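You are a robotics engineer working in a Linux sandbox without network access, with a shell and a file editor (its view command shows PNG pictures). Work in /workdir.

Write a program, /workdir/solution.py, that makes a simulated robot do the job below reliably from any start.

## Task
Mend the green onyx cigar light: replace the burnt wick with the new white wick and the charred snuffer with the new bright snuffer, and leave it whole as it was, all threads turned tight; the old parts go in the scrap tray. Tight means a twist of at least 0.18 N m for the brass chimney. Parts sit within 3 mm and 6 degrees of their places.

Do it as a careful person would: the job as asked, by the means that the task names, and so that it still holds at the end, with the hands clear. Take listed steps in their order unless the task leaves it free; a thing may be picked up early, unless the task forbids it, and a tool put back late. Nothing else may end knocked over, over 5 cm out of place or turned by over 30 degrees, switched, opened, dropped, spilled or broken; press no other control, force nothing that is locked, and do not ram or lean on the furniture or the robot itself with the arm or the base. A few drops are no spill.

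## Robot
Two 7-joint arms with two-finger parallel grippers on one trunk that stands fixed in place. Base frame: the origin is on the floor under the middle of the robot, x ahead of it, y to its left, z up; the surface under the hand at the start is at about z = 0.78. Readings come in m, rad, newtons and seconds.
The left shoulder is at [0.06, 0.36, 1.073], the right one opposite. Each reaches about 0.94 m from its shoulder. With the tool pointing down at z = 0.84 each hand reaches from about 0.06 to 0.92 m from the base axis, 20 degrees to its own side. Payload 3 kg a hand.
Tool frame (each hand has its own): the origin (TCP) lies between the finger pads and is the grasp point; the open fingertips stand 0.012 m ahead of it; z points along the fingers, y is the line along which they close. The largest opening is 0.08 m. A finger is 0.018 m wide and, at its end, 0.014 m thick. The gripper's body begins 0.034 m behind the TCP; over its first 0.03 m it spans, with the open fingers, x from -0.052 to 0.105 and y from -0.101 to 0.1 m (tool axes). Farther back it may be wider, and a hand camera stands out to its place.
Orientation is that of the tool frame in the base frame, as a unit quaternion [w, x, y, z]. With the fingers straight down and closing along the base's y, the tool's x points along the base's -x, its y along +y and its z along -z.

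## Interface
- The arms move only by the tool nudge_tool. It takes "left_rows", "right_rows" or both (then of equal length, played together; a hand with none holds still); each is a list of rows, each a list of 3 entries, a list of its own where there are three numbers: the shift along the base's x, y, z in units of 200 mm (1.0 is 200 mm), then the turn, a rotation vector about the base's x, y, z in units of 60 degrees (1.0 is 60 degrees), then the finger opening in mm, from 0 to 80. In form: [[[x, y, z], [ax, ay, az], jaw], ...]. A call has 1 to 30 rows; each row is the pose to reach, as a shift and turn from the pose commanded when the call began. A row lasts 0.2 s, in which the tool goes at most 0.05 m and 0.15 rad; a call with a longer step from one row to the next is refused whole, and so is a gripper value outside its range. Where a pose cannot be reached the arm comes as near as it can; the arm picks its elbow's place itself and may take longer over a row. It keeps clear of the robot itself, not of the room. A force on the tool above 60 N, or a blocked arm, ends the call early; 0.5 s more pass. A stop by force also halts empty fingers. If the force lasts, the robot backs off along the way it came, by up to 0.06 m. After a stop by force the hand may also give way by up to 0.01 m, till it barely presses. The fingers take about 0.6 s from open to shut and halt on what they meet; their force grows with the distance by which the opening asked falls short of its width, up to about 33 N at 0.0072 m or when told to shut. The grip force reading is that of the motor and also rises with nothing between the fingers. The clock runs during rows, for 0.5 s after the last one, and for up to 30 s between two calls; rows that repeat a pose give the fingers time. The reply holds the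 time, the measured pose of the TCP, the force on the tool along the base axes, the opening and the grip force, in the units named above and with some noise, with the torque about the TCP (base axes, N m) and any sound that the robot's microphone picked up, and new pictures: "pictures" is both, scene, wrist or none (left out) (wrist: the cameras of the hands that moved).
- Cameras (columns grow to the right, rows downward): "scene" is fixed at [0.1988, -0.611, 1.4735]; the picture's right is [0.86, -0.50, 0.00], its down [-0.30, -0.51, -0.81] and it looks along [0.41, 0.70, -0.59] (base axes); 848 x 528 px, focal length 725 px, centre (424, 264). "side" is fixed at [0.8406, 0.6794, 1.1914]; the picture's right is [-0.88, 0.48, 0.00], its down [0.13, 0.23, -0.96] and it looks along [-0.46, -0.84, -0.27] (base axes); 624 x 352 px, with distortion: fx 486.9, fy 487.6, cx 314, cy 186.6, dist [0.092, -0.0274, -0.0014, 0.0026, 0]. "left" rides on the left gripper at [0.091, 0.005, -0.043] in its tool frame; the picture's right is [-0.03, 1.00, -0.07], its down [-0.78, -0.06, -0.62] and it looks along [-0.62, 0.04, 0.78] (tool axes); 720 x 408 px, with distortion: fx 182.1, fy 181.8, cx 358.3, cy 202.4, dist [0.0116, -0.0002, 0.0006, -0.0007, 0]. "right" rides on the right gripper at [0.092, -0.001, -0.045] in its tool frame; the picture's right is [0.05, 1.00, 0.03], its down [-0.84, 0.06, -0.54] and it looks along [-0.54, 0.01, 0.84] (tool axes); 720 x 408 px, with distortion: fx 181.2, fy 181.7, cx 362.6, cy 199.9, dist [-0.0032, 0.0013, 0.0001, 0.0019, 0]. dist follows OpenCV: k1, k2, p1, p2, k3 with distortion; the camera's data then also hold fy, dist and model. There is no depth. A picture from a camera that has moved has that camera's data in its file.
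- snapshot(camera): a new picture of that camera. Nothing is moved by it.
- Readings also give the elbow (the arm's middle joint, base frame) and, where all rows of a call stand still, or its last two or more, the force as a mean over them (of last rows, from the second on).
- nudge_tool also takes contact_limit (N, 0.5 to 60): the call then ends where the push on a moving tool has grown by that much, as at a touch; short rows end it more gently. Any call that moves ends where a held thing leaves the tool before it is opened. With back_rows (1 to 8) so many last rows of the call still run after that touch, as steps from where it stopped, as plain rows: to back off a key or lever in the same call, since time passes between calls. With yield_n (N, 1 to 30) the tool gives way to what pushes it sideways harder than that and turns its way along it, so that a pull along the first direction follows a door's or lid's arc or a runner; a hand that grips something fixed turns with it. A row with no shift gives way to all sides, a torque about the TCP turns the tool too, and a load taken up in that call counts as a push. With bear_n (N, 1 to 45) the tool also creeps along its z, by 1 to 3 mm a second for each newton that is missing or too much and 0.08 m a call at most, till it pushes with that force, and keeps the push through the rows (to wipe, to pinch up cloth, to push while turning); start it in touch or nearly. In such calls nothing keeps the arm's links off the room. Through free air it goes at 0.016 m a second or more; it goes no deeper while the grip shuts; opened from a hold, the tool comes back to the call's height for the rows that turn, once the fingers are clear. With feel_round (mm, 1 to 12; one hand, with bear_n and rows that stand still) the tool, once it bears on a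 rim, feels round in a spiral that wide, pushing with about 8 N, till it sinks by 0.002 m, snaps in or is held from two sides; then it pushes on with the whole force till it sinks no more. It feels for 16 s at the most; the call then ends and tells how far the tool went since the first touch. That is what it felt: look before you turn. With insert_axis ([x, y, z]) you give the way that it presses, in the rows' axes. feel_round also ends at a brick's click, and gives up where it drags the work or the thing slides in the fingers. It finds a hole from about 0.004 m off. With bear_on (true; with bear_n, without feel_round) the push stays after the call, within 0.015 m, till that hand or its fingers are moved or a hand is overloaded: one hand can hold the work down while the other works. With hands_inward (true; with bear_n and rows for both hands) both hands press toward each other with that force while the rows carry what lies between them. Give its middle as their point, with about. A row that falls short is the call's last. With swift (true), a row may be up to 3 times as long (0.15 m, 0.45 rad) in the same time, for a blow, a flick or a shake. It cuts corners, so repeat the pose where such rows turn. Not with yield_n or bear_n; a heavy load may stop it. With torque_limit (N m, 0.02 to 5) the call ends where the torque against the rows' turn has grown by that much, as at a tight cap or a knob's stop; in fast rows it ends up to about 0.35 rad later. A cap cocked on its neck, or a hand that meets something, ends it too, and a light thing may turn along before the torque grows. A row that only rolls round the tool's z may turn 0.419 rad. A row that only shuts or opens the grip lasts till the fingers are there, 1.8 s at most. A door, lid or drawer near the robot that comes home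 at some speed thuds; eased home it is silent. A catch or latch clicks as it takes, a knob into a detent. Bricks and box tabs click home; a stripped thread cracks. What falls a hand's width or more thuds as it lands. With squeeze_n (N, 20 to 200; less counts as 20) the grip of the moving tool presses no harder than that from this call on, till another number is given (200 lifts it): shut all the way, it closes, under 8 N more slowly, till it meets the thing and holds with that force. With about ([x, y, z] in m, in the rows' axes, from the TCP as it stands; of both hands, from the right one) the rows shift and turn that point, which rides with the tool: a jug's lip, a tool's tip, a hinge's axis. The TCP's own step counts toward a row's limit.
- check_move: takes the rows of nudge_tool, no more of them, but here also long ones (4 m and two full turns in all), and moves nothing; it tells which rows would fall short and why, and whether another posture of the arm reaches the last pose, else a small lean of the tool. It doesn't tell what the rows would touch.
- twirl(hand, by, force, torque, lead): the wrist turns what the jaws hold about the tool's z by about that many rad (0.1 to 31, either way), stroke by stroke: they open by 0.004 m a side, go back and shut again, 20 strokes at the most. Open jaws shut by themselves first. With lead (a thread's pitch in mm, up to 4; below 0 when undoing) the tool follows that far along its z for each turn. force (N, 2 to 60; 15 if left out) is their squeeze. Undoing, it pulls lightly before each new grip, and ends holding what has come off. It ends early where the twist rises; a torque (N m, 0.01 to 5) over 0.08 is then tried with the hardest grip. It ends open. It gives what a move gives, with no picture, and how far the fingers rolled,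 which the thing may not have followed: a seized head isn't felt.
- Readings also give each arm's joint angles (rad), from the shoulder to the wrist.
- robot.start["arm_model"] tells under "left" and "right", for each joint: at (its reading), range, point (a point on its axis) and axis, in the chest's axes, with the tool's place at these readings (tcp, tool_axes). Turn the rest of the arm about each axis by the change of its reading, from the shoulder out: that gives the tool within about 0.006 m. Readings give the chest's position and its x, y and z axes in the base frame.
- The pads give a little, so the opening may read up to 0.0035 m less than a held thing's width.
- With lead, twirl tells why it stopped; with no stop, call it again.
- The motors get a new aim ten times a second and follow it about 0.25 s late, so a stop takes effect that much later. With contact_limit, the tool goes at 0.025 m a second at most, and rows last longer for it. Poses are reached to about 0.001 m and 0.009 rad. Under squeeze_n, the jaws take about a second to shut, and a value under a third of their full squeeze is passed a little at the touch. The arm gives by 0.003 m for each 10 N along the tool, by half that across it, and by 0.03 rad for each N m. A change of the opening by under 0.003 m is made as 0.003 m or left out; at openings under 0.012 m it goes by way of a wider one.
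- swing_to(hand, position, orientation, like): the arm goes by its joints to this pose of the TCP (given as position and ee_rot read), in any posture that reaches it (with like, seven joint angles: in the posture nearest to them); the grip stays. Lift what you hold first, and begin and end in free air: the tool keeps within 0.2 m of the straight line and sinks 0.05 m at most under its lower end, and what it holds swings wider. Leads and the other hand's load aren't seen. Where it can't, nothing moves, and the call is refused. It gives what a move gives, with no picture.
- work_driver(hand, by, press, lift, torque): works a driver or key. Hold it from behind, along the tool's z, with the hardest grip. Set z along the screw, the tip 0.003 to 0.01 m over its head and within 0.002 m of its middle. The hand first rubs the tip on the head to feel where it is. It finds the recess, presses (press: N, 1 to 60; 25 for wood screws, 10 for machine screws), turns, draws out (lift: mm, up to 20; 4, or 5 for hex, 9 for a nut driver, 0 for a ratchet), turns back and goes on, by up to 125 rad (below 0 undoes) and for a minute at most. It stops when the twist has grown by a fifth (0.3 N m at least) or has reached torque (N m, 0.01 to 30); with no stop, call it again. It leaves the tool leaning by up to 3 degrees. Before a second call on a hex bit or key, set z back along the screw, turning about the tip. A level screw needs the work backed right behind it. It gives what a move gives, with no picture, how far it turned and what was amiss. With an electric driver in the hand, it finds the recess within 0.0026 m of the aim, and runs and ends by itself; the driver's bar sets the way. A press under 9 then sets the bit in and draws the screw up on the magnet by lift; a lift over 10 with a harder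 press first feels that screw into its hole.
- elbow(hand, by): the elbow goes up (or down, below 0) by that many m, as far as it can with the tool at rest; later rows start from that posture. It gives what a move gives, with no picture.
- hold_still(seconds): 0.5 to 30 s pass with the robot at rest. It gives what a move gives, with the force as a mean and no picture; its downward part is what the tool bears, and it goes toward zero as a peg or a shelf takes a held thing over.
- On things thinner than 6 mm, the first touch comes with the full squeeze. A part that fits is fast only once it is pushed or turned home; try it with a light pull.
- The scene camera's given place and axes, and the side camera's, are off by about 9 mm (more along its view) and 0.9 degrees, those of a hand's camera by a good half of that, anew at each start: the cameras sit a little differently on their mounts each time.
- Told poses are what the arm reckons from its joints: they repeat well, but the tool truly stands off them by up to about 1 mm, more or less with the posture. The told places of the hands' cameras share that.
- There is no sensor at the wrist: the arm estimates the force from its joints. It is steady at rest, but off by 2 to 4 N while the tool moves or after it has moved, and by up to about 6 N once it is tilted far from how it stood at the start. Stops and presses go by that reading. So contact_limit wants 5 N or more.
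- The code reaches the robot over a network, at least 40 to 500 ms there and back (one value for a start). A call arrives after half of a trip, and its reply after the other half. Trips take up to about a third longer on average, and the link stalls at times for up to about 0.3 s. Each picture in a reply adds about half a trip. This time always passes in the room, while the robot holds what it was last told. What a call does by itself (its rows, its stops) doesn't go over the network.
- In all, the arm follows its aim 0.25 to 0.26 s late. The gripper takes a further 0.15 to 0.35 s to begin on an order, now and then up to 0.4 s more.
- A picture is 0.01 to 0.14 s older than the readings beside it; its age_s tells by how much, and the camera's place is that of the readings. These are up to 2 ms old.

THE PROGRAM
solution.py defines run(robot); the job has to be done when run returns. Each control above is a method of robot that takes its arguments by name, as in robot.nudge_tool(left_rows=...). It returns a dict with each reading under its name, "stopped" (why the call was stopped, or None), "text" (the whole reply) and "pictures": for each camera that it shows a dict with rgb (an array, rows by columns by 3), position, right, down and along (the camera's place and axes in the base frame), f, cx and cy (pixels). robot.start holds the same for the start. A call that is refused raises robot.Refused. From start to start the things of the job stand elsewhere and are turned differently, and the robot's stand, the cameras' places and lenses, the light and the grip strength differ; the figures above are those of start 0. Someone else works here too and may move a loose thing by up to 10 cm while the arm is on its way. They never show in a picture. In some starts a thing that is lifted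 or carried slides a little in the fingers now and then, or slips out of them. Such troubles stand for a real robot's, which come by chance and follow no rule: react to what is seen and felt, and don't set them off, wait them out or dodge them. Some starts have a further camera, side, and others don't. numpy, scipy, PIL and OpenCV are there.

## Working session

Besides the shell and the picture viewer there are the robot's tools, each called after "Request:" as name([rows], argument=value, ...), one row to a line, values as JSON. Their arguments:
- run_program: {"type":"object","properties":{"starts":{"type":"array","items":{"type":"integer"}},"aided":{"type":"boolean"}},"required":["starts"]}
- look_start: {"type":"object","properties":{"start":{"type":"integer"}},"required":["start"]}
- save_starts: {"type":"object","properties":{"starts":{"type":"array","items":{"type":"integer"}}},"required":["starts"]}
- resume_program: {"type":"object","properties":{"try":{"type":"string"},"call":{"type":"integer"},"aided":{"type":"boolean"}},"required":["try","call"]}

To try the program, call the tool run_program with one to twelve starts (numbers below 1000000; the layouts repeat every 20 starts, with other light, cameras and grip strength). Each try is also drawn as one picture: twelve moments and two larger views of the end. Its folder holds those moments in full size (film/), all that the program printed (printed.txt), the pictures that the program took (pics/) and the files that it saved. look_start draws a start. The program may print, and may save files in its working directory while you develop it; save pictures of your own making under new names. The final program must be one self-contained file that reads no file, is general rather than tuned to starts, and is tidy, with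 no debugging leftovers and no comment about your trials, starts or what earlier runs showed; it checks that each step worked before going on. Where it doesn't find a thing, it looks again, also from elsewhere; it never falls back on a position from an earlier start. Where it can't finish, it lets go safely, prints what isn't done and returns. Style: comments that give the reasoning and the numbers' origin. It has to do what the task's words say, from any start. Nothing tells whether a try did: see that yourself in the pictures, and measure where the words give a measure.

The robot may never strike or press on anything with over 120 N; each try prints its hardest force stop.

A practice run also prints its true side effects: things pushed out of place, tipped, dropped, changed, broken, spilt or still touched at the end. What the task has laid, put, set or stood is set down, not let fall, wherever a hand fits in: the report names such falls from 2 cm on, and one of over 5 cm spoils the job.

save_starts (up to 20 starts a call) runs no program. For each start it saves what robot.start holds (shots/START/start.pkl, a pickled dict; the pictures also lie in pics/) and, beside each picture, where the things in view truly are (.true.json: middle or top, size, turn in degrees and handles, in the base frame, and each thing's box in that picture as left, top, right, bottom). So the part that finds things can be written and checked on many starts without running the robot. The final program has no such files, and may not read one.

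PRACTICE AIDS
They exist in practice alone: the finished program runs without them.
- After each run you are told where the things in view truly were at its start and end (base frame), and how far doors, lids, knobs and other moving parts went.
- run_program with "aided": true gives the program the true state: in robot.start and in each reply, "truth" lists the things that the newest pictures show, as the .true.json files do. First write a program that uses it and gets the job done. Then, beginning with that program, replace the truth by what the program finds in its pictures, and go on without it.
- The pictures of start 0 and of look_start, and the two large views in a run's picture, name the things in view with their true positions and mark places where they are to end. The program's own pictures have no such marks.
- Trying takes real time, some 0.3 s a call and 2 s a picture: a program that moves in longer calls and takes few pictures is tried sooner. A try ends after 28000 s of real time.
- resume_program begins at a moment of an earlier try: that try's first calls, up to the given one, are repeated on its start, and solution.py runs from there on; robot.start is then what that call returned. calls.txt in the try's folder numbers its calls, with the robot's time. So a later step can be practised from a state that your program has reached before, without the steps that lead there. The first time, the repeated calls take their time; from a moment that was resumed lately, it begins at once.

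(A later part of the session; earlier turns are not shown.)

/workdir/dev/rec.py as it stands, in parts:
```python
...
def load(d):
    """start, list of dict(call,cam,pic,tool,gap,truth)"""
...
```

```bash
cd /workdir; cat runs/017_start2/log.txt; tail -n +9 runs/017_start0/log.txt; cat > dev/calls.py <<'E'
import sys,pickle,numpy as np
np.set_printoptions(precision=1,suppress=True,linewidth=200)
first,C=pickle.load(open(f'/workdir/runs/{sys.argv[1]}/calls.pkl','rb'))
for i in range(int(sys.argv[2]),min(len(C),int(sys.argv[3]))+1):
    n,kw,r=C[i-1]; o=f'{i} {n}'
    for h in('right','left'):
        if h+'_rows' in kw or kw.get('hand')==h:
            R=kw.get(h+'_rows'); o+=f' {h[0]}'+(f' n{len(R)} d{np.array(R[-1][0])*200} w{np.array(R[-1][1])*60} j{R[-1][2]:.0f}' if R else '')+f" t{r['time']:.0f} p{np.array(r[h+'_position'])*1000} F{r[h+'_contact_force']} g{r[h+'_finger_gap']*1000:.1f}/{r[h+'_gripper_force']}"
            if 'q' in sys.argv: o+=f" q{r[h+'_joint angles']}"
    print(o,' | '.join(l for l in r['text'].split('\n') if not l.startswith(('left_','chest','right_','time','pict')))[:260] if 't' in sys.argv else '')
E
python3 dev/calls.py 017_start0 53 56 q t
```

```text
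[17] mount 1558 1159 [-2.26  3.73 -4.92] [ 0.41 -0.13  0.04] 0.83
[17] board 0.81 1.03 E[ 0.48  2.91 -0.79]
[17] lighter 0.67 1.02 [-1.34  1.22  1.26] E[0.06 0.56 0.3 ]
[17] tray 0.79 E[-1.38 -0.78  0.29]
[17] bright snuffer [np.float64(0.9), np.float64(0.9), np.float64(0.78), np.float64(0.61)] E[-1.43  1.64  0.13] tilt 0/0 age0
[17] white wick [np.float64(0.47), np.float64(0.35), np.float64(0.34), np.float64(0.33)] E[-1.37 -0.27  0.56] tilt 0/0 age0
[22] lighter 0.68 1.01 [-0.08 -0.11  0.59] E[-0.02  0.45  0.9 ]
[22] plan charred snuffer right 5.01
[24] lighter 0.65 1.01 [-0.53 -0.33  0.  ] E[-0.55  0.12  0.9 ]
[26] grip charred snuffer right pitch 20.00 off [ 0.24 -0.13 -0.06] gap -1.47 [ 2.7 -0.8  1. ]
[30] grip chimney left pitch 90.00 off [-0.27  0.44 -0.41] gap -0.68 [-1.  -0.5  0.9]
[31] pull 0.00 [ 1.9  0.2 -3.3] [-2.9  0.4  3.8]
[32] pull 0.00 [ 3.9  0.9 -9. ] [-4.5  0.7  5.8]
[33] pull 0.00 [  2.    0.9 -12.2] [-2.8 -0.1  7.2]
[34] pull -0.10 [  2.7   0.1 -15.4] [-3.2 -0.3  8.6]
[35] pull -0.30 [  3.1   0.6 -17.1] [-4.3  0.5 11.5]
[36] pull -0.30 [  4.6  -0.5 -19.5] [-5.   1.  12.1]
[37] pull 0.10 [  6.3  -0.3 -21.9] [-7.2  1.6 14.5]
[38] pull 0.30 [  6.7  -0.3 -23.4] [-7.9  1.9 16. ]
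[39] pull 0.50 [  6.8   0.  -23.8] [-8.8  2.9 18. ]
[40] pull 1.40 [  6.9  -0.1 -24.4] [-8.7  2.5 18.1]
[41] pull 2.10 [  6.3  -0.7 -24.8] [-8.7  2.2 19.3]
[42] pull 4.00 [  5.7  -1.  -25.4] [-7.2  1.7 18.9]
[48]   -> nudge_tool stopped in row 8 (right hand): the force on the tool passed its limit at 69 N (the readings are from after the 
[48] cpu 38.69
[24] lighter 0.65 1.05 [ 0.42 -0.12  0.  ] E[ 0.3  -0.16  0.46]
[26] grip charred snuffer right pitch 20.00 off [ 0.   -0.35 -0.03] gap -1.39 [1.8 2.6 2. ]
[30] grip chimney left pitch 90.00 off [0.26 0.07 0.31] gap -0.63 [-2.5 -2.1 -2.8]
[31] pull 0.10 [ 4.9  2.6 -5.1] [-3.3 -1.6 -1.5]
[32] pull -0.20 [ 5.9  3.3 -7.1] [-7.1 -0.8  2.7]
[33] pull -0.20 [ 6.6  3.8 -9.3] [-6.2 -1.8  2.5]
[34] pull -0.10 [  6.5   4.3 -11.3] [-5.7 -2.3  4.5]
[35]   -> nudge_tool None pop
[35] pull 8.10 [1.9 2.1 0.7] [-5.4 -2.6  5.4]
[43] held E[ 0.06 -0.72 -0.44] tilt 1/1 age0
[44]   -> nudge_tool stopped in row 12 (right hand): the force on the tool changed by as much as was asked; the commanded pose now  
[44] set down -0.18 [-0.1 -0.7  1.8]
[46] plan chimney right 1.54
[48] lighter 0.68 1.05 [-0.89 -0.29  0.  ] E[ 0.4  -0.45  0.46]
[50] grip chimney right pitch 0.00 off [-0.1   0.55 -0.43] gap -0.23 [0.9 1.8 1. ]
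[52]   -> twirl it has come off its thread and is still held 
[54] REFUSED nudge_tool row 1 steps farther than a row can; nothing moved
[54] cpu 42.11
53 nudge_tool r n9 d[ 0.   0.  36.7] w[0. 0. 0.] j0 t234 p[548.2 -20.1 941.5] F[0.1, 1.2, -1.4] g30.4/32.7 q[-0.335, 0.525, 1.018, 2.007, -0.572, 0.92, -3.522] right joints allow a turn about the tool's z of: [5.934, -0.349]
54 nudge_tool r n18 d[-12.2  48.9  -9.2] w[   0.8    0.1 -139.5] j0 t238 p[536.5  28.5 931.6] F[-0.1, 1.3, 0.2] g30.4/32.9 q[0.143, 0.428, 0.579, 1.948, -0.307, 0.852, -1.199] right joints allow a turn about the tool's z of: [3.491, -2.793]
```

```bash
cd /workdir && wc -l src/*.py && cat src/10_geometry.py src/20_arm.py src/30_shapes.py src/35_kit.py
```

```text
  118 src/10_geometry.py
   97 src/20_arm.py
  170 src/30_shapes.py
  110 src/35_kit.py
  155 src/40_cameras.py
   87 src/45_fitting.py
  137 src/47_search.py
  215 src/50_hands.py
  144 src/60_planning.py
  330 src/70_job.py
 1563 total
import copy
import itertools
from functools import cached_property, lru_cache

import cv2
import numpy as np
from scipy.optimize import least_squares
from scipy.spatial import cKDTree
from scipy.spatial.transform import Rotation

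MM = 0.001
DEG = np.pi / 180
X, Y, Z = np.eye(3)


class Trouble(Exception):
    """A step did not work; it may be tried again after a fresh look."""


# ---------------------------------------------------------------- geometry

def unit(v):
    v = np.asarray(v, float)
    return v / np.maximum(np.linalg.norm(v, axis=-1, keepdims=True), 1e-12)


def turn(vector):
    """The rotation matrix of a rotation vector."""
    return cv2.Rodrigues(np.asarray(vector, float))[0]


def turn_vector(matrix):
    return Rotation.from_matrix(matrix).as_rotvec()


def angle_between(a, b):
    return float(np.arctan2(np.linalg.norm(np.cross(a, b)), np.dot(a, b)))


def shortest_turn(a, b):
    """The rotation vector that takes direction a to direction b."""
    axis = np.cross(a, b)
    if np.linalg.norm(axis) < 1e-9:
        axis = np.cross(a, X if abs(a[0]) < 0.9 else Y)
    return unit(axis) * angle_between(a, b)


def heading(azimuth):
    return np.array([np.cos(azimuth), np.sin(azimuth), 0.0])


def grid(*ranges):
    """All combinations of the given coordinates, one to a row."""
    return np.stack(np.meshgrid(*ranges, indexing="ij"), -1).reshape(-1, len(ranges))


class Pose:
    """A frame: its origin p and its axes, the columns of R."""

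    def __init__(self, p=(0, 0, 0), R=np.eye(3)):
        self.p = np.array(p, float)
        self.R = np.array(R, float)

    def __mul__(self, other):
        return Pose(self.p + self.R @ other.p, self.R @ other.R)

    def __add__(self, shift):
        return Pose(self.p + shift, self.R)

    def inverse(self):
        return Pose(-self.R.T @ self.p, self.R.T)

    def outer(self, points):
        """Points given in this frame, in the frame around it."""
        return np.asarray(points) @ self.R.T + self.p

    def inner(self, points):
        """Points given in the frame around this one, in this frame."""
        return (np.asarray(points) - self.p) @ self.R

    @property
    def axis(self):
        return self.R[:, 2]

    @property
    def tilt(self):
        return angle_between(self.axis, Z)

    @property
    def yaw(self):
        return float(np.arctan2(self.R[1, 0], self.R[0, 0]))


def tool_down(azimuth, lean=0.0, sideways=0.0):
    """Tool axes with the fingers down and the hand's camera toward azimuth.

    With lean above 0 the wrist leans toward that azimuth, which lowers the
    camera; sideways rocks the hand along its closing line.
    """
    return (turn(Z * azimuth) @ turn(Y * lean) @ turn(X * sideways)
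            @ np.diag([1.0, -1.0, -1.0]))


def between(a, b, step=0.04, whole_turns=0):
    """Poses on the straight way from a to b, each one row of nudge_tool apart.

    The tool's z swings the short way while the tool rolls about it; the roll
    may take the long way round (whole_turns), away from the wrist's stop.
    """
    swing = shortest_turn(a.axis, b.axis)
    rest = (turn(swing) @ a.R).T @ b.R
    roll = np.arctan2(rest[1, 0], rest[0, 0]) + 2 * np.pi * whole_turns
    # A row may turn by 0.15 rad; the two turns can add up.
    count = int(np.ceil(max(np.linalg.norm(b.p - a.p) / step,
                            (np.linalg.norm(swing) + abs(roll)) / 0.145, 1)))
    return [Pose(a.p + t * (b.p - a.p), turn(t * swing) @ a.R @ turn(t * roll * Z))
            for t in np.arange(1, count + 1) / count]


# -------------------------------------------------------------- kinematics

class Arm:
    """The joints of one arm: which poses it reaches, and in what posture."""

    LIMIT_MARGIN = 0.10     # rad that every joint keeps from its stops
    LINK_RADIUS = 0.075     # m: half the forearm's thickness, and a little more

    def __init__(self, model, chest):
        self.zero = np.array(model["at"])
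        self.low, self.high = np.array(model["range"]).T
        self.points = chest.outer(model["point"])
        self.axes = unit(np.array(model["axis"]) @ chest.R.T)
        self.tool = chest * Pose(model["tcp"], np.array(model["tool_axes"]).T)
        self.cross = np.array([np.cross(np.eye(3), axis) for axis in self.axes])
        self.shoulder = self.points[0]

    def forward(self, q):
        """For rows of joint angles: TCPs, tool axes, joint points, joint axes."""
        R, shift = np.tile(np.eye(3), (len(q), 1, 1)), np.zeros((len(q), 3))
        points, axes = [], []
        for i, K in enumerate(self.cross):
            points.append(R @ self.points[i] + shift)
            axes.append(R @ self.axes[i])
            angle = (q[:, i] - self.zero[i])[:, None, None]
            R = R @ (np.eye(3) + np.sin(angle) * K + (1 - np.cos(angle)) * (K @ K))
            shift = points[-1] - R @ self.points[i]
        return R @ self.tool.p + shift, R @ self.tool.R, np.stack(points, 1), np.stack(axes, 1)

    def _step(self, q, p, R, ease=0.0):
        """One damped least-squares step toward p, R; also how far off q was.

        With ease, the spare freedom is spent on lowering the strain.
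        """
        tcp, tool, points, axes = self.forward(q)
        lever = 0.3     # m: weighs a turn against a shift
        error = np.hstack([p - tcp, lever * turn_vector(R @ tool.transpose(0, 2, 1))])
        Jt = np.concatenate([np.cross(axes, tcp[:, None] - points), lever * axes], 2)
        J = Jt.transpose(0, 2, 1)
        drift = np.clip(-ease * (self._strains(q + 1e-4) - self._strains(q)) / 1e-4, -0.3, 0.3)
        wanted = error[..., None] - J @ drift[..., None]
        dq = drift + (Jt @ np.linalg.solve(J @ Jt + 2e-4 * np.eye(6), wanted))[..., 0]
        dq /= np.maximum(1, np.abs(dq).max(1, keepdims=True) / 0.6)
        return np.clip(q + dq, self.low, self.high), np.linalg.norm(error, axis=1)

    def _strains(self, q):
        """A cost for each joint: nearness to a stop, a dropped elbow, a rolled forearm."""
        room = np.minimum(q - self.low, self.high - q)
        return 4 * np.maximum(0.6 - room, 0) ** 2 + np.array([0, 0, 0.5, 0, 0.05, 0, 0]) * q ** 2

    def strain(self, q):
        return self._strains(q).sum(-1)

    def _sound(self, q):
        """Off the stops, and bent at the elbow (it is straight at 0.47 rad)."""
        room = np.minimum(q - self.low, self.high - q).min(1)
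        return (room > self.LIMIT_MARGIN) & (q[:, 3] > 0.75)

    def postures(self, poses):
        """The easiest posture for each pose and its strain (inf: out of reach)."""
        wrists = [(0.0, 0.8), (1.4, 1.3), (-1.4, 1.3)]     # first guesses for joints 5 and 6
        p = np.repeat([pose.p for pose in poses], len(wrists), 0)
        R = np.repeat([pose.R for pose in poses], len(wrists), 0)
        q = np.array([[0, 0.3, 0, 1.9, a, b, 0] for a, b in wrists] * len(poses))
        reach = p - 0.2 * R[:, :, 2] - self.shoulder
        q[:, 0] = np.arctan2(reach[:, 1], reach[:, 0]) * self.axes[0, 2]
        middle = (self.low[6] + self.high[6]) / 2
        for i in range(32):
            if i % 4 == 0 and i < 16:
                # Let the last joint take up the roll at once, by either way round.
                _, tool, _, axes = self.forward(q)
                rest = tool.transpose(0, 2, 1) @ R
                roll = np.arctan2(rest[:, 1, 0] - rest[:, 0, 1], rest[:, 0, 0] + rest[:, 1, 1])
                q[:, 6] += roll * (axes[:, 6] * tool[:, :, 2]).sum(1)
                q[:, 6] = (q[:, 6] - middle + np.pi) % (2 * np.pi) + middle - np.pi
            q, error = self._step(q, p, R, ease=0.3 if i < 27 else 0.0)
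        strain = np.where((error < MM) & self._sound(q), self.strain(q), np.inf)
        best = strain.reshape(len(poses), -1).argmin(1) + np.arange(len(poses)) * len(wrists)
        return q[best], strain[best]

    def follow(self, q, path):
        """The postures along a path from q, or None where the arm would jam."""
        q, postures = np.array([q]), []
        for pose in path:
            for _ in range(3):
                q, error = self._step(q, pose.p, pose.R)
            if error[0] > 3 * MM or np.minimum(q - self.low, self.high - q).min() < 0.02:
                return None
            postures.append(q[0])
        return postures

    def links(self, q):
        """Centres of balls of LINK_RADIUS that cover the wrist and forearm."""
        points = self.forward(np.array([q]))[2][0]
        return points[5] + np.linspace(0, 1, 7)[:, None] * (points[3] - points[5])



# ------------------------------------------------------------------ shapes
# A shape gives its edges as an eye sees them (points and directions), tells
# which points it hides from an eye, and has a cloud of points on its surface.

def spaced(a, b, step):
    """Points about a step apart on the line from a to b, ends left out."""
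    count = max(1, round(np.linalg.norm(np.subtract(b, a)) / step))
    return a + (np.arange(count)[:, None] + 0.5) / count * np.subtract(b, a)


def span_in_boxes(boxes, points, eye):
    """Where the line from each point (0) to the eye (1) enters and leaves each box."""
    ways = (eye - points)[:, None, :, None]
    cuts = (boxes - points[:, None, :, None]) / np.where(abs(ways) < 1e-9, 1e-9, ways)
    return np.maximum(cuts.min(3).max(2), 0), np.minimum(cuts.max(3).min(2), 1)


class Boxes:
    """Upright boxes (x0, x1, y0, y1, z0, z1, in mm); with a step, their edges count."""

    def __init__(self, *boxes, step=None, spacing=6):
        self.boxes = np.array(boxes, float).reshape(-1, 3, 2)
        self.spacing = spacing
        self.corners = np.array([grid(*box) for box in self.boxes])
        lines = [(point, unit(b - a)) for corners in self.corners if step
                 for a, b in itertools.combinations(np.unique(corners, axis=0), 2)
                 if np.count_nonzero(a != b) == 1 for point in spaced(a, b, step)]
        self.lines = np.array(lines).reshape(-1, 2, 3)

    def edges(self, eye):
        return self.lines[:, 0], self.lines[:, 1]

    def hides(self, points, eye):
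        enter, leave = span_in_boxes(self.boxes, points, eye)
        inside = np.where(leave < 1, leave - enter, 0)      # a camera looks out of its own box
        return inside.max(1) * np.linalg.norm(eye - points, axis=1) > 0.5

    def distances(self, points):
        """From each box to the nearest of the points; below 0 where one is inside."""
        out = np.abs(points[:, None] - self.boxes.mean(2)) - np.ptp(self.boxes, axis=2) / 2
        return (np.linalg.norm(np.maximum(out, 0), axis=2)
                + np.minimum(out.max(2), 0)).min(0, initial=1000)

    @cached_property
    def cloud(self):
        skins = []
        for box in self.boxes:
            points = grid(*[np.linspace(a, b, int(np.ceil((b - a) / self.spacing)) + 1)
                            for a, b in box])
            skins.append(points[(points[:, :, None] == box).any((1, 2))])
        return np.vstack(skins)


class Lathe:
    """A body turned about z: (radius, height) corners in mm, bottom up and round."""

    CELL = 0.1      # mm: grain of the table that tells inside from outside

    def __init__(self, *outline, step=2.0):
        self.outline = np.array(outline, float)
        self.radius, self.top = self.outline.max(0)
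        self.bounds = np.array([[[-self.radius, self.radius]] * 2
                                + [[self.outline[:, 1].min(), self.top]]])
        inside = np.zeros((int(self.top / self.CELL) + 2, int(1.5 * self.radius / self.CELL)), "u1")
        cv2.fillPoly(inside, [np.round(self.outline / self.CELL).astype(np.int32)], 1)
        self.inside = cv2.erode(inside, np.ones((5, 5))) > 0    # its own skin hides nothing
        self.middle = self.CELL * np.average(np.arange(len(inside)),    # height of its centre of mass
                                             weights=inside @ np.arange(inside.shape[1]))

        sides = [(a, b) for a, b in zip(self.outline, np.roll(self.outline, -1, 0))
                 if a[0] + b[0] > 0]
        self.flanks = np.array([(*point, *unit(b - a)) for a, b in sides
                                if b[1] - a[1] > step / 2 for point in spaced(a, b, step)])
        # Points round each corner, with the normals of the two faces that meet there.
        self.rings = np.array([
            [b[0] * out + b[1] * Z] + [dz * out - dr * Z for dr, dz in (unit(b - a), unit(d - c))]
            for (a, b), (c, d) in zip(sides, sides[1:] + sides[:1]) if b[0] > 0
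            for out in self._round(b[0], step)])
        self.cloud = np.array([r * out + z * Z for a, b in sides
                               for r, z in (a, *spaced(a, b, 5)[1:]) for out in self._round(r, 5)])

    @staticmethod
    def _round(radius, step):
        """Directions to points a step apart on a circle."""
        count = int(2 * np.pi * radius / step) + 1
        return [heading(2 * np.pi * i / count) for i in range(count)]

    def edges(self, eye):
        # A corner shows where it is sharp (over 40 degrees) or where the outline runs along it.
        ring, before, after = self.rings.transpose(1, 0, 2)
        facing = sum(((eye - ring) * normal).sum(1) > 0 for normal in (before, after))
        ring = ring[(facing == 1) | (facing == 2) & ((before * after).sum(1) < np.cos(40 * DEG))]
        points, ways = [ring], [unit(np.cross(Z, ring))]
        # The line of sight grazes a flank where it is square to the normal (dz, -dr).
        r, z, dr, dz = self.flanks.T
        cosine = (r + dr / dz * (eye[2] - z)) / max(np.hypot(*eye[:2]), 1e-6)
        grazed = abs(cosine) < 1
        for side in (1, -1):
            angle = np.arctan2(eye[1], eye[0]) + side * np.arccos(np.clip(cosine, -1, 1))
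            points.append(np.c_[r * np.cos(angle), r * np.sin(angle), z][grazed])
            ways.append(np.c_[dr * np.cos(angle), dr * np.sin(angle), dz][grazed])
        return np.vstack(points), np.vstack(ways)

    def hides(self, points, eye):
        enter, leave = span_in_boxes(self.bounds, points, eye)
        hidden = (leave > enter)[:, 0]
        along = (enter + (leave - enter) * np.linspace(0.1, 0.98, 16) ** 1.5)[hidden]
        probes = points[hidden, None] + along[..., None] * (eye - points)[hidden, None]
        cells = np.array([probes[..., 2], np.hypot(probes[..., 0], probes[..., 1])]) / self.CELL
        hidden[hidden] = self.inside[tuple(cells.astype(int))].any(1)
        return hidden


class Thing:
    """Shapes that stand somewhere (pose; None while unknown) at some scale (m a mm)."""

    def __init__(self, name, *shapes, pose=None, scale=MM):
        self.name, self.shapes, self.pose, self.scale = name, shapes, pose, scale

    def at(self, pose, scale=None):
        """A copy of the thing in another place."""
        other = copy.copy(self)
        other.pose, other.scale = pose, scale or self.scale
        return other

    def outer(self, points):
        return self.pose.outer(self.scale * np.asarray(points))

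    def inner(self, points):
        return self.pose.inner(points) / self.scale

    def cloud(self):
        return self.outer(np.vstack([shape.cloud for shape in self.shapes]))

    def hides(self, points, eye):
        points, eye = self.inner(points), self.inner(eye)
        return np.any([shape.hides(points, eye) for shape in self.shapes], 0)

    def edges(self, eye, screens=()):
        """The edges that neither the thing itself nor a screen hides from the eye."""
        points, ways = map(np.vstack, zip(*[shape.edges(self.inner(eye)) for shape in self.shapes]))
        points, ways = self.outer(points), ways @ self.pose.R.T
        for screen in (self, *screens):
            seen = ~screen.hides(points, eye)
            points, ways = points[seen], ways[seen]
        return points, ways


@lru_cache(maxsize=None)
def gripper_boxes(gap):
    """The gripper in its tool frame with the fingers gap mm apart.

    The first six boxes are the fingers, which thicken toward their roots. The
    ends are as specified; the rest is measured in pictures of the hand.
    """
    fingers = [(-half, half, *sorted((side * gap / 2, side * (gap / 2 + thick))), z0, z1)
               for half, thick, z0, z1 in ((9, 14, -10, 12), (10, 20, -22, -10), (10.5, 26, -34, -22))
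               for side in (1, -1)]
    return Boxes(*fingers,
                 (-15, 15, -101, 101, -60, -34), (-21, 21, -102, 102, -100, -50),    # body
                 (-52, -20, -16, 16, -82, -44),                                      # plug box
                 (72, 108, -16, 16, -82, -44), (20, 80, -6, 6, -100, -66),           # camera
                 (-44, 44, -44, 44, -230, -100), (-30, 30, -88, 88, -155, -105),     # wrist
                 spacing=8)


def gripper(pose, gap):
    return Thing("gripper", gripper_boxes(round(gap / MM)), pose=pose)


# ----------------------------------------------------------------- the kit
# Sizes in mm, measured in close pictures, for a kit whose onyx foot is 80 mm
# wide. Kits differ by one scale, which the cameras find.

class Part(Thing):
    """A loose, round part of the lighter.

    seat: height of its foot over the board when it is in its place.
    grip: radius that the pads take, and the height under which they must not reach.
    rests: the tilts, in degrees, in which it can come to rest.
    tone: weights on the logarithms of red, green and blue that make it stand out.
    proud: how far above its seat it stays till it is screwed or pressed home.
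    """

    def __init__(self, name, lathe, seat, grip, rests, tone, proud=0):
        super().__init__(name, lathe)
        self.lathe, self.seat, self.rests, self.tone = lathe, seat, rests, tone
        self.grip_radius, self.grip_height = grip
        self.proud = proud

    @property
    def middle(self):
        return self.outer(self.lathe.middle * Z)

    @property
    def underside(self):
        """The height of its lowest point."""
        r, z = self.lathe.outline.T
        tilt = self.pose.tilt
        return self.pose.p[2] + self.scale * (z * np.cos(tilt) - r * np.sin(tilt)).min()

    def resting(self, spot, tilt=0.0, azimuth=0.0):
        """A copy that rests with its middle over spot, its top tipped toward azimuth."""
        part = self.at(Pose(spot, turn(azimuth * Z) @ turn(tilt * Y)))
        return part.at(part.pose + (spot - np.array([*part.middle[:2], part.underside])))


BOARD_THICKNESS, FELT_LENGTH = 11.5, 392
BOARD_HALF = np.array([102.5, 201.5])
BOARD = (Boxes((-97.3, 97.3, -196, 196, 0, 0), step=8, spacing=400),             # felt
         Boxes((-102.5, -102.5, -201.5, 201.5, -6, 0), (102.5, 102.5, -201.5, 201.5, -6, 0),
               (-102.5, 102.5, -201.5, -201.5, -6, 0), (-102.5, 102.5, 201.5, 201.5, -6, 0)),
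         Boxes(*[(-37.3, -10.7, y, y + 26.6, 0, 34.5) for y in (-178, -117)], step=5))   # blocks
LIGHTER_ON_BOARD = np.array([48, 0, 0])
ONYX_HALF, ONYX_TOP, NECK_TOP = 40, 22, 68
LIGHTER = (Boxes((-40, 40, -40, 40, 0, ONYX_TOP), step=5),
           Boxes(*[(x, x + 21, y, y + 21, 0, 9) for x in (-48, 27) for y in (-48, 27)]),    # cleats
           Boxes((-3.5, 3.5, -26.5, -15.5, 57, 83.5), spacing=3),                           # flint wheel
           Lathe((0, 22), (28.5, 22), (28.5, 24), (25, 24), (25, 54), (26, 54), (26, 57),
                 (14, 60), (11, 61), (11, 68), (5.4, 68), (5.4, 40), (0, 40), step=2.5))
TRAY_HALF, TRAY_FLOOR = np.array([44.5, 59.5]), 4
TRAY = (Boxes(*[(*sorted((side * 44.5, side * 47.5)), -50, 50, 17, 17) for side in (1, -1)],
              *[(-35, 35, *sorted((side * 59.5, side * 62.5)), 17, 17) for side in (1, -1)], step=5),)
WICK = Lathe((0, 0), (2.2, 0), (2.2, 24), (3.8, 24), (4.7, 25.5), (4.7, 33.8), (7.6, 33.8),
             (7.6, 36.6), (5, 36.6), (5, 48), (2.2, 48), (2.2, 58.5), (0, 58.5))
COLLAR = Lathe((5.6, 0), (9, 0), (9, 13), (5.6, 13))
CHIMNEY = Lathe((11.5, 0), (14, 0), (14, 26), (14.6, 26), (14.6, 38), (11.5, 38))
SNUFFER = Lathe((0, 0), (9.8, 0), (11, 1.2), (11, 6.6), (14.2, 6.6), (14.1, 14), (12.3, 18.5),
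                (7.5, 21.6), (2.6, 23.8), (5.7, 27.3), (5.7, 31.2), (2.5, 33.7), (0, 33.7))
BRASS, SOOT, STEEL = (0.5, 0.5, -1), (-0.3, -0.7, 0), (0, 0, 1)


class Bench:
    """The things of the job, where they were last seen."""

    def __init__(self):
        self.board, self.tray = Thing("board", *BOARD), Thing("scrap tray", *TRAY)
        self.lighter = Thing("lighter", *LIGHTER)
        self.collar = Part("collar", COLLAR, 70.5, (9, 2.5), (0, 90), STEEL)
        self.chimney = Part("chimney", CHIMNEY, 61, (14.6, 26), (0, 90, 180), BRASS, 5.5)
        self.old_wick, self.new_wick = (
            Part(name, WICK, 34, (5, 37.6), (0, 90), tone)
            for name, tone in (("burnt wick", SOOT), ("white wick", BRASS)))
        self.old_snuffer, self.new_snuffer = (
            Part(name, SNUFFER, 92.6, (14.2, 7.5), (0, 54, 90, 117), tone, 2)
            for name, tone in (("charred snuffer", SOOT), ("bright snuffer", BRASS)))
        self.parts = [self.old_wick, self.collar, self.chimney, self.old_snuffer,
                      self.new_wick, self.new_snuffer]
        self.stack = self.parts[:4]     # what is on the lighter, from the bottom up

    def things(self, *but):
        return [thing for thing in (self.board, self.lighter, self.tray, *self.parts)
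                if thing.pose and thing.name not in [other.name for other in but]]

    def seated(self, part):
        return part.at(self.lighter.pose + self.lighter.scale * part.seat * Z)

    def summit(self):
        """The height of the lighter's middle: its neck, or the highest part on it."""
        return self.lighter.outer(max([NECK_TOP] + [part.seat + part.lathe.top
                                                    for part in self.stack]) * Z)[2]

    def set_lighter(self, pose, scale):
        self.lighter.pose = pose
        for thing in (self.lighter, *self.parts):
            thing.scale = scale
        for part in self.stack:
            part.pose = self.seated(part).pose

    def floor(self, points):
        """The height of what lies under each point: table, board, tray or onyx."""
        heights = np.full(np.shape(points)[:-1], self.board.outer(-BOARD_THICKNESS * Z)[2])
        for thing, half, top in ((self.board, BOARD_HALF, 0), (self.tray, TRAY_HALF, TRAY_FLOOR),
                                 (self.lighter, ONYX_HALF, ONYX_TOP)):
            if thing.pose:
                over = (abs(thing.inner(points)[..., :2]) <= half).all(-1)
                heights = np.where(over, thing.outer(top * Z)[2], heights)
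        return heights
```

```bash
cd /workdir && cat src/50_hands.py src/60_planning.py
```

```text
# ------------------------------------------------------------------- hands

class Dropped(Trouble):
    """What the hand held is no longer in it."""


class Rig:
    """The robot, its newest readings and its two hands."""

    def __init__(self, robot):
        self.robot, self.readings = robot, dict(robot.start)
        self.right, self.left = Hand(self, "right"), Hand(self, "left")
        self.right.other, self.left.other = self.left, self.right
        self.hands = (self.right, self.left)

    def call(self, control, **arguments):
        try:
            reply = getattr(self.robot, control)(**arguments)
        except self.robot.Refused as refusal:
            raise Trouble(f"{control} was refused: {refusal}") from refusal
        self.readings.update(reply)
        return reply

    def move(self, paths, **options):
        """Moves the hands along their equally long paths; ends at the first stop."""
        count = len(next(iter(paths.values())))
        for first in range(0, count, 18):       # 18 rows keep a call's turn under half a circle
            rows = {f"{hand.name}_rows": [hand.row(pose) for pose in path[first:first + 18]]
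                    for hand, path in paths.items()}
            reply = self.call("nudge_tool", **rows, **options)
            if "left the tool" in (reply["stopped"] or ""):
                raise Dropped("the part left the fingers")
            if reply["stopped"]:
                break
            if "out of reach" in reply["text"]:
                raise Trouble("the arm fell short")
        return reply

    def picture(self, camera):
        return self.call("snapshot", camera=camera)["pictures"][camera]


class Hand:
    def __init__(self, rig, name):
        self.rig, self.name, self.other = rig, name, None
        self.side = 1 if name == "left" else -1
        start = rig.readings
        self.arm = Arm(start["arm_model"][name],
                       Pose(start["chest position"], np.array(start["chest axes"]).T))
        self.eye = self.pose.inverse() * View(start["pictures"][name]).told
        self.mount = None       # its camera's true seat, once found
        self.jaw = self.gap     # the opening that is asked for
        self.load = None        # the held part, with its pose in the tool frame
        # In front of its shoulder the hand is out of the other's way.
        self.rest = Pose(self.arm.shoulder + (0.28, 0.04 * self.side, 0.05), tool_down(np.pi))

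    def reading(self, key):
        return np.array(self.rig.readings[f"{self.name}_{key}"], float)

    @property
    def pose(self):
        return Pose(self.reading("position"),
                    Rotation.from_quat(np.roll(self.reading("ee_rot"), -1)).as_matrix())

    @property
    def gap(self):
        return float(self.reading("finger_gap"))

    def body(self):
        return gripper(self.pose, self.gap)

    def row(self, pose):
        now = self.pose
        return [((pose.p - now.p) / 0.2).tolist(),
                (turn_vector(pose.R @ now.R.T) / (60 * DEG)).tolist(),
                float(np.clip(self.jaw / MM, 0, 80))]

    def move(self, path, **options):
        return self.rig.move({self: path}, **options)

    def go(self, pose, step=0.04):
        """Straight to a pose through free air."""
        self.cross(between(self.pose, pose, step))

    def cross(self, path):
        stop = self.move(path)["stopped"]
        if stop:
            raise Trouble(f"the {self.name} hand was stopped on its way: {stop}")

    def feel(self, pose, slow=0.008):
        """Toward a pose till something is touched; returns how far (m) it fell short.

        A stop comes 0.25 s late, so the last stretch goes at 7 mm a second,
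        which adds some 6 N to the 5 N that the arm can tell from its friction.
        """
        start = self.pose
        near = pose + min(slow, np.linalg.norm(start.p - pose.p)) * unit(start.p - pose.p)
        self.move(between(start, near, 0.005) + between(near, pose, 0.0014), contact_limit=5)
        return float((pose.p - self.pose.p) @ unit(pose.p - start.p))

    def set_jaw(self, gap):
        if abs(gap - self.jaw) > MM:
            self.jaw = gap
            self.move([self.pose])

    def give(self, force):
        """How far the arm yields to a force: 0.3 mm a newton along the tool, half that across."""
        axis = self.pose.axis
        return 0.15 * MM * (force + (force @ axis) * axis)

    def held(self):
        return self.load.at(self.pose * self.load.pose)

    def look(self):
        screens = [self.body()] + ([self.held()] if self.load else [])
        return View(self.rig.picture(self.name), self.mount, screens)


class Space:
    """What one hand has to keep clear of, and the ways through it."""

    CLUTTER_HEIGHT = 0.19   # m: swabs and tools stand this high beside and behind the board
    MARGINS = np.array([1] * 6 + [5] * 7)   # mm, for the fingers and for the rest of the hand

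    def __init__(self, bench, hand, *but, others=None):
        """All things but those named count, and the other hand unless others take its place."""
        self.bench, self.hand = bench, hand
        others = [hand.other.body()] if others is None else others
        self.points = np.vstack([thing.cloud() for thing in bench.things(*but) + others])

    def room(self, pose, gap):
        """The mm that the hand has to spare at this pose, up to 20."""
        boxes = gripper_boxes(round(gap / MM))
        corners = pose.outer(boxes.corners * MM)
        over_floor = (corners[..., 2] - self.bench.floor(corners)).min(1) / MM - self.MARGINS
        if over_floor[:6].min() < -0.3:     # the fingertips have to go all but down to the floor
            return over_floor.min()
        local = pose.inner(self.points) / MM
        near = local[(abs(local - (28, 0, -110)) < (105, 127, 145)).all(1)]
        return min(20, over_floor[6:].min(), (boxes.distances(near) - self.MARGINS).min())

    def exposure(self, pose):
        """How far (m) the hand reaches into where clutter may stand."""
        corners = pose.outer(gripper_boxes(0).corners[6:].reshape(-1, 3) * MM)
        board = self.bench.board
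        x, y, z = board.inner(corners).T
        beyond = np.maximum(x - BOARD_HALF[0], abs(y) - BOARD_HALF[1]) * board.scale
        return np.minimum(beyond, self.CLUTTER_HEIGHT - z * board.scale).max(initial=0)

    def costs(self, poses, gap, spare=0):
        """How awkward each pose is; inf where it touches something or is out of reach."""
        rooms = np.array([self.room(pose, gap) for pose in poses])
        costs = np.full(len(poses), np.inf)
        free = np.flatnonzero(rooms > spare)
        if len(free):
            postures, strains = self.hand.arm.postures([poses[i] for i in free])
            for i, posture, strain in zip(free, postures, strains):
                if self.links_clear(posture):
                    costs[i] = strain + 6 / (rooms[i] + 1) + (self.exposure(poses[i]) / 0.05) ** 2
        return costs

    def links_clear(self, posture):
        links = self.hand.arm.links(posture)
        return (links[:, 2].min() - self.bench.board.pose.p[2] > Arm.LINK_RADIUS
                and np.linalg.norm(self.points - links[:, None], axis=2).min() > Arm.LINK_RADIUS)

    def is_free(self, path):
        """Whether the hand and its load have 6 mm to spare all along the path."""
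        gap, load = max(self.hand.gap, self.hand.jaw), self.hand.load
        if load:
            cloud = load.cloud() / MM
            bounds = Boxes(np.c_[cloud.min(0), cloud.max(0)])
            if any(bounds.distances(pose.inner(self.points) / MM)[0] < 6
                   or load.at(pose * load.pose).underside < self.bench.floor(pose.p) + 6 * MM
                   for pose in path):
                return False
        return all(self.room(pose, gap) > 6 for pose in path)

    def route(self, goal):
        """The lowest way up, across and down that is free: what slips out falls least."""
        start, arm = self.hand.pose, self.hand.arm
        easiest = arm.postures([goal])[1][0]
        exposure = max(self.exposure(start), self.exposure(goal), 0.03) + 0.01
        for rise in (0, 0.02, 0.04, 0.06, 0.09, 0.12, 0.16, 0.2, 0.25):
            level = min(start.p[2], goal.p[2]) + rise
            a, b = (pose + max(0, level - pose.p[2]) * Z for pose in (start, goal))
            for whole_turns in (0, 1, -1):
                path = between(start, a) + between(a, b, 0.04, whole_turns) + between(b, goal)
                postures = arm.follow(self.hand.reading("joint angles"), path)
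                if postures is None or arm.strain(postures[-1]) > easiest + 0.8:
                    continue
                across = [a] + between(a, b, 0.01, whole_turns)
                if (max(map(self.exposure, across)) < exposure and self.is_free(across)
                        and all(map(self.links_clear, postures))):
                    return path
        return None

    def travel(self, goal):
        """Takes the hand through free air to goal."""
        hand = self.hand
        path = self.route(goal)
        if path is None:
            # The arm needs another posture. A swing may sag by 5 cm, so it is made high up.
            level = self.bench.board.pose.p[2] + self.CLUTTER_HEIGHT + 0.1
            a, b = (pose + max(0, level - pose.p[2]) * Z for pose in (hand.pose, goal))
            log("swing")  # DEV
            hand.go(a)
            quaternion = np.roll(Rotation.from_matrix(b.R).as_quat(), 1)
            hand.rig.call("swing_to", hand=hand.name, position=b.p.tolist(),
                          orientation=quaternion.tolist(),
                          like=hand.arm.postures([goal])[0][0].tolist())
            path = between(hand.pose, goal)
        hand.cross(path)


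# ---------------------------------------------------------------- planning

ROLLS = np.arange(0, 360, 15) * DEG
# Angles between the hand and a part's axis. Above 0 the camera is on the low
# side of an upright part, which runs out of room sooner.
PITCHES = np.array([0, 20, -20, 35, -35, 55, -55, 65, -70, 75, -80, -90, -97]) * DEG
FINGERTIP, HALF_PAD = 0.012, 0.009


def grip_pose(part, pitch, roll, height=None):
    """A tool pose, in the part's frame, that takes it across its axis.

    The pads' lowest corner is at the part's grip height. They reach up to 6 mm
    past its axis, but stay 1.3 mm short of a floor that it may lie on.
    """
    sine, cosine = abs(np.sin(pitch)), abs(np.cos(pitch))
    past = np.clip(part.lathe.radius * part.scale - 1.3 * MM - HALF_PAD * cosine, 0, 6 * MM * sine)
    tip = (((height or part.grip_height) * part.scale + HALF_PAD * sine) * Z
           - past * np.sign(pitch) * heading(roll))
    R = tool_down(roll, pitch)
    return Pose(tip - FINGERTIP * R[:, 2], R)


def opening(part):
    """The finger gap that leaves 5 mm on each side of a part."""
    return 2 * part.grip_radius * part.scale + 0.01


def cheapest(space, poses, gap, extra=0.0):
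    """The cost and the pose of the best choice; of equals, the one with least turning."""
    if not poses:
        return np.inf, None
    now = space.hand.pose.R
    costs = (space.costs(poses, gap) + extra
             + [0.1 * np.linalg.norm(turn_vector(pose.R @ now.T)) for pose in poses])
    return costs.min(), poses[costs.argmin()]


def plan_put(space, part, grip, goals):
    """The best tool pose that brings a part, held by grip, to one of the (cost, pose) goals."""
    return cheapest(space, [goal * Pose(R=turn(roll * Z)) * grip for _, goal in goals for roll in ROLLS],
                    opening(part), np.repeat([cost for cost, _ in goals], len(ROLLS)))


def plan_pick(space, part, goals, put_space=None):
    """The best tool pose to take a part in, so that it can also be put at one of the goals."""
    best = np.inf, None
    for pitch in PITCHES:
        if best[0] < 2 * abs(pitch) + 0.6:      # no further pitch can do better
            break
        cost, pose = cheapest(space, [part.pose * grip_pose(part, pitch, roll) for roll in ROLLS],
                              opening(part), 2 * abs(pitch))
        if cost < best[0]:
            cost += plan_put(put_space or space, part, grip_pose(part, pitch, 0), goals)[0]
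        if cost < best[0]:
            best = cost, pose
    return best


def plan_pull(bench, hand, part, goals):
    """Cost and poses for one hand on the snuffer and the other on the chimney under it."""
    chimney, other = bench.chimney, hand.other
    jump = 0.016 * Z       # the arm springs back by this much when the snuffer lets go
    space = Space(bench, other, chimney, others=[part.at(part.pose + jump)])
    holds = [chimney.pose * grip_pose(chimney, pitch * DEG, roll, height=9)
             for pitch in (45, 52, -80, -90) for roll in ROLLS]
    costs = space.costs(holds, opening(chimney))
    put_space, best = Space(bench, hand, part, others=[]), (np.inf, None, None)
    for i in np.argsort(costs)[:6]:
        if costs[i] < best[0]:
            holder = [gripper(holds[i] + shift, opening(chimney)) for shift in (0 * jump, -jump)]
            cost, pose = plan_pick(Space(bench, hand, part, others=holder), part, goals, put_space)
            if cost + costs[i] < best[0]:
                best = cost + costs[i], pose, holds[i]
    return best


def distances_to_things(bench, spots, *but):
    """How far each spot is, seen from above, from whatever stands on the board."""
    points = np.vstack([thing.cloud() for thing in bench.things(*but)])
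    return cKDTree(points[:, :2]).query(np.asarray(spots)[..., :2])[0]


def parking_spots(bench, part):
    """Free spots on the felt with their costs: roomy, not far, and apart from each other."""
    spots = bench.board.outer(grid(np.arange(-70, 71, 10), np.arange(-170, 171, 10), [0]))
    room = distances_to_things(bench, spots, part)
    way = np.linalg.norm(spots - bench.lighter.pose.p, axis=1)
    costs = 100 * np.maximum(0.045 - room, 0) + 8 * abs(way - 0.11)
    chosen = []
    for i in np.argsort(costs):
        if (room[i] > 0.024 and bench.floor(spots[i]) < spots[i, 2] + 2 * MM
                and all(np.linalg.norm(spots[i] - spot) > 0.04 for _, spot in chosen)):
            chosen.append((costs[i], spots[i]))
    return chosen[:4]


def parking_goals(bench, part):
    return [(cost, Pose(spot)) for cost, spot in parking_spots(bench, part)]


def tray_goals(bench, part):
    """Places in the tray: the snuffer stands at one end, the wick lies in what is left."""
    tray = bench.tray
    if part.lathe is SNUFFER:
        choices = [part.resting(tray.outer((0, y, TRAY_FLOOR))) for y in (-30, 30)]
    else:
        choices = [part.resting(tray.outer((0, y, TRAY_FLOOR)) + 0.004 * heading(azimuth),
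                                90 * DEG, azimuth)
                   for y in (-20, 20) for azimuth in tray.pose.yaw + ROLLS[::2]]
    rooms = distances_to_things(bench, [choice.cloud() for choice in choices], part).min(1)
    return [(0.01 / room, choice.pose) for choice, room in zip(choices, rooms) if room > 0.005]


def aimed(hand, R, target, height, steepen=0.0):
    """The tool pose with axes R, this high over target, whose camera looks at it."""
    sight, eye = R @ hand.eye.axis - steepen * Z, R @ hand.eye.p
    return Pose(target - eye + sight * (height + eye[2]) / sight[2], R)


def viewpoints(bench, hand, part, count=2):
    """Tool poses for close, unhidden looks at a part from well different sides."""
    space, target = Space(bench, hand), part.middle
    top = part.cloud()[:, 2].max() - target[2]
    choices = list(itertools.product(ROLLS[::2], (0, 20 * DEG, -20 * DEG), (0.045, 0.08, 0.12)))
    poses = [aimed(hand, tool_down(azimuth, lean), target, top + height)
             for azimuth, lean, height in choices]
    eyes = np.array([pose.outer(hand.eye.p) for pose in poses])
    probes = part.cloud()[::8] + 0.002 * Z
    hidden = [np.any([thing.hides(probes, eye) for thing in bench.things(part)], 0).mean()
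              for eye in eyes]
    costs = (space.costs(poses, 0.08, spare=6) + 8 * np.array(hidden)
             + [2 * abs(lean) + 25 * height for _, lean, height in choices])
    sights, chosen, now = unit(target - eyes), [], hand.pose
    for _ in range(count):
        i = np.argmin(costs + [0.3 * np.linalg.norm(turn_vector(pose.R @ now.R.T)) for pose in poses])
        if not np.isfinite(costs[i]):
            raise Trouble(f"the {hand.name} hand cannot get a look at the {part.name}")
        now = poses[i]
        chosen.append(now)
        costs = costs + 8 * np.maximum(0.8 - np.linalg.norm(sights - sights[i], axis=1), 0)
    return chosen
```

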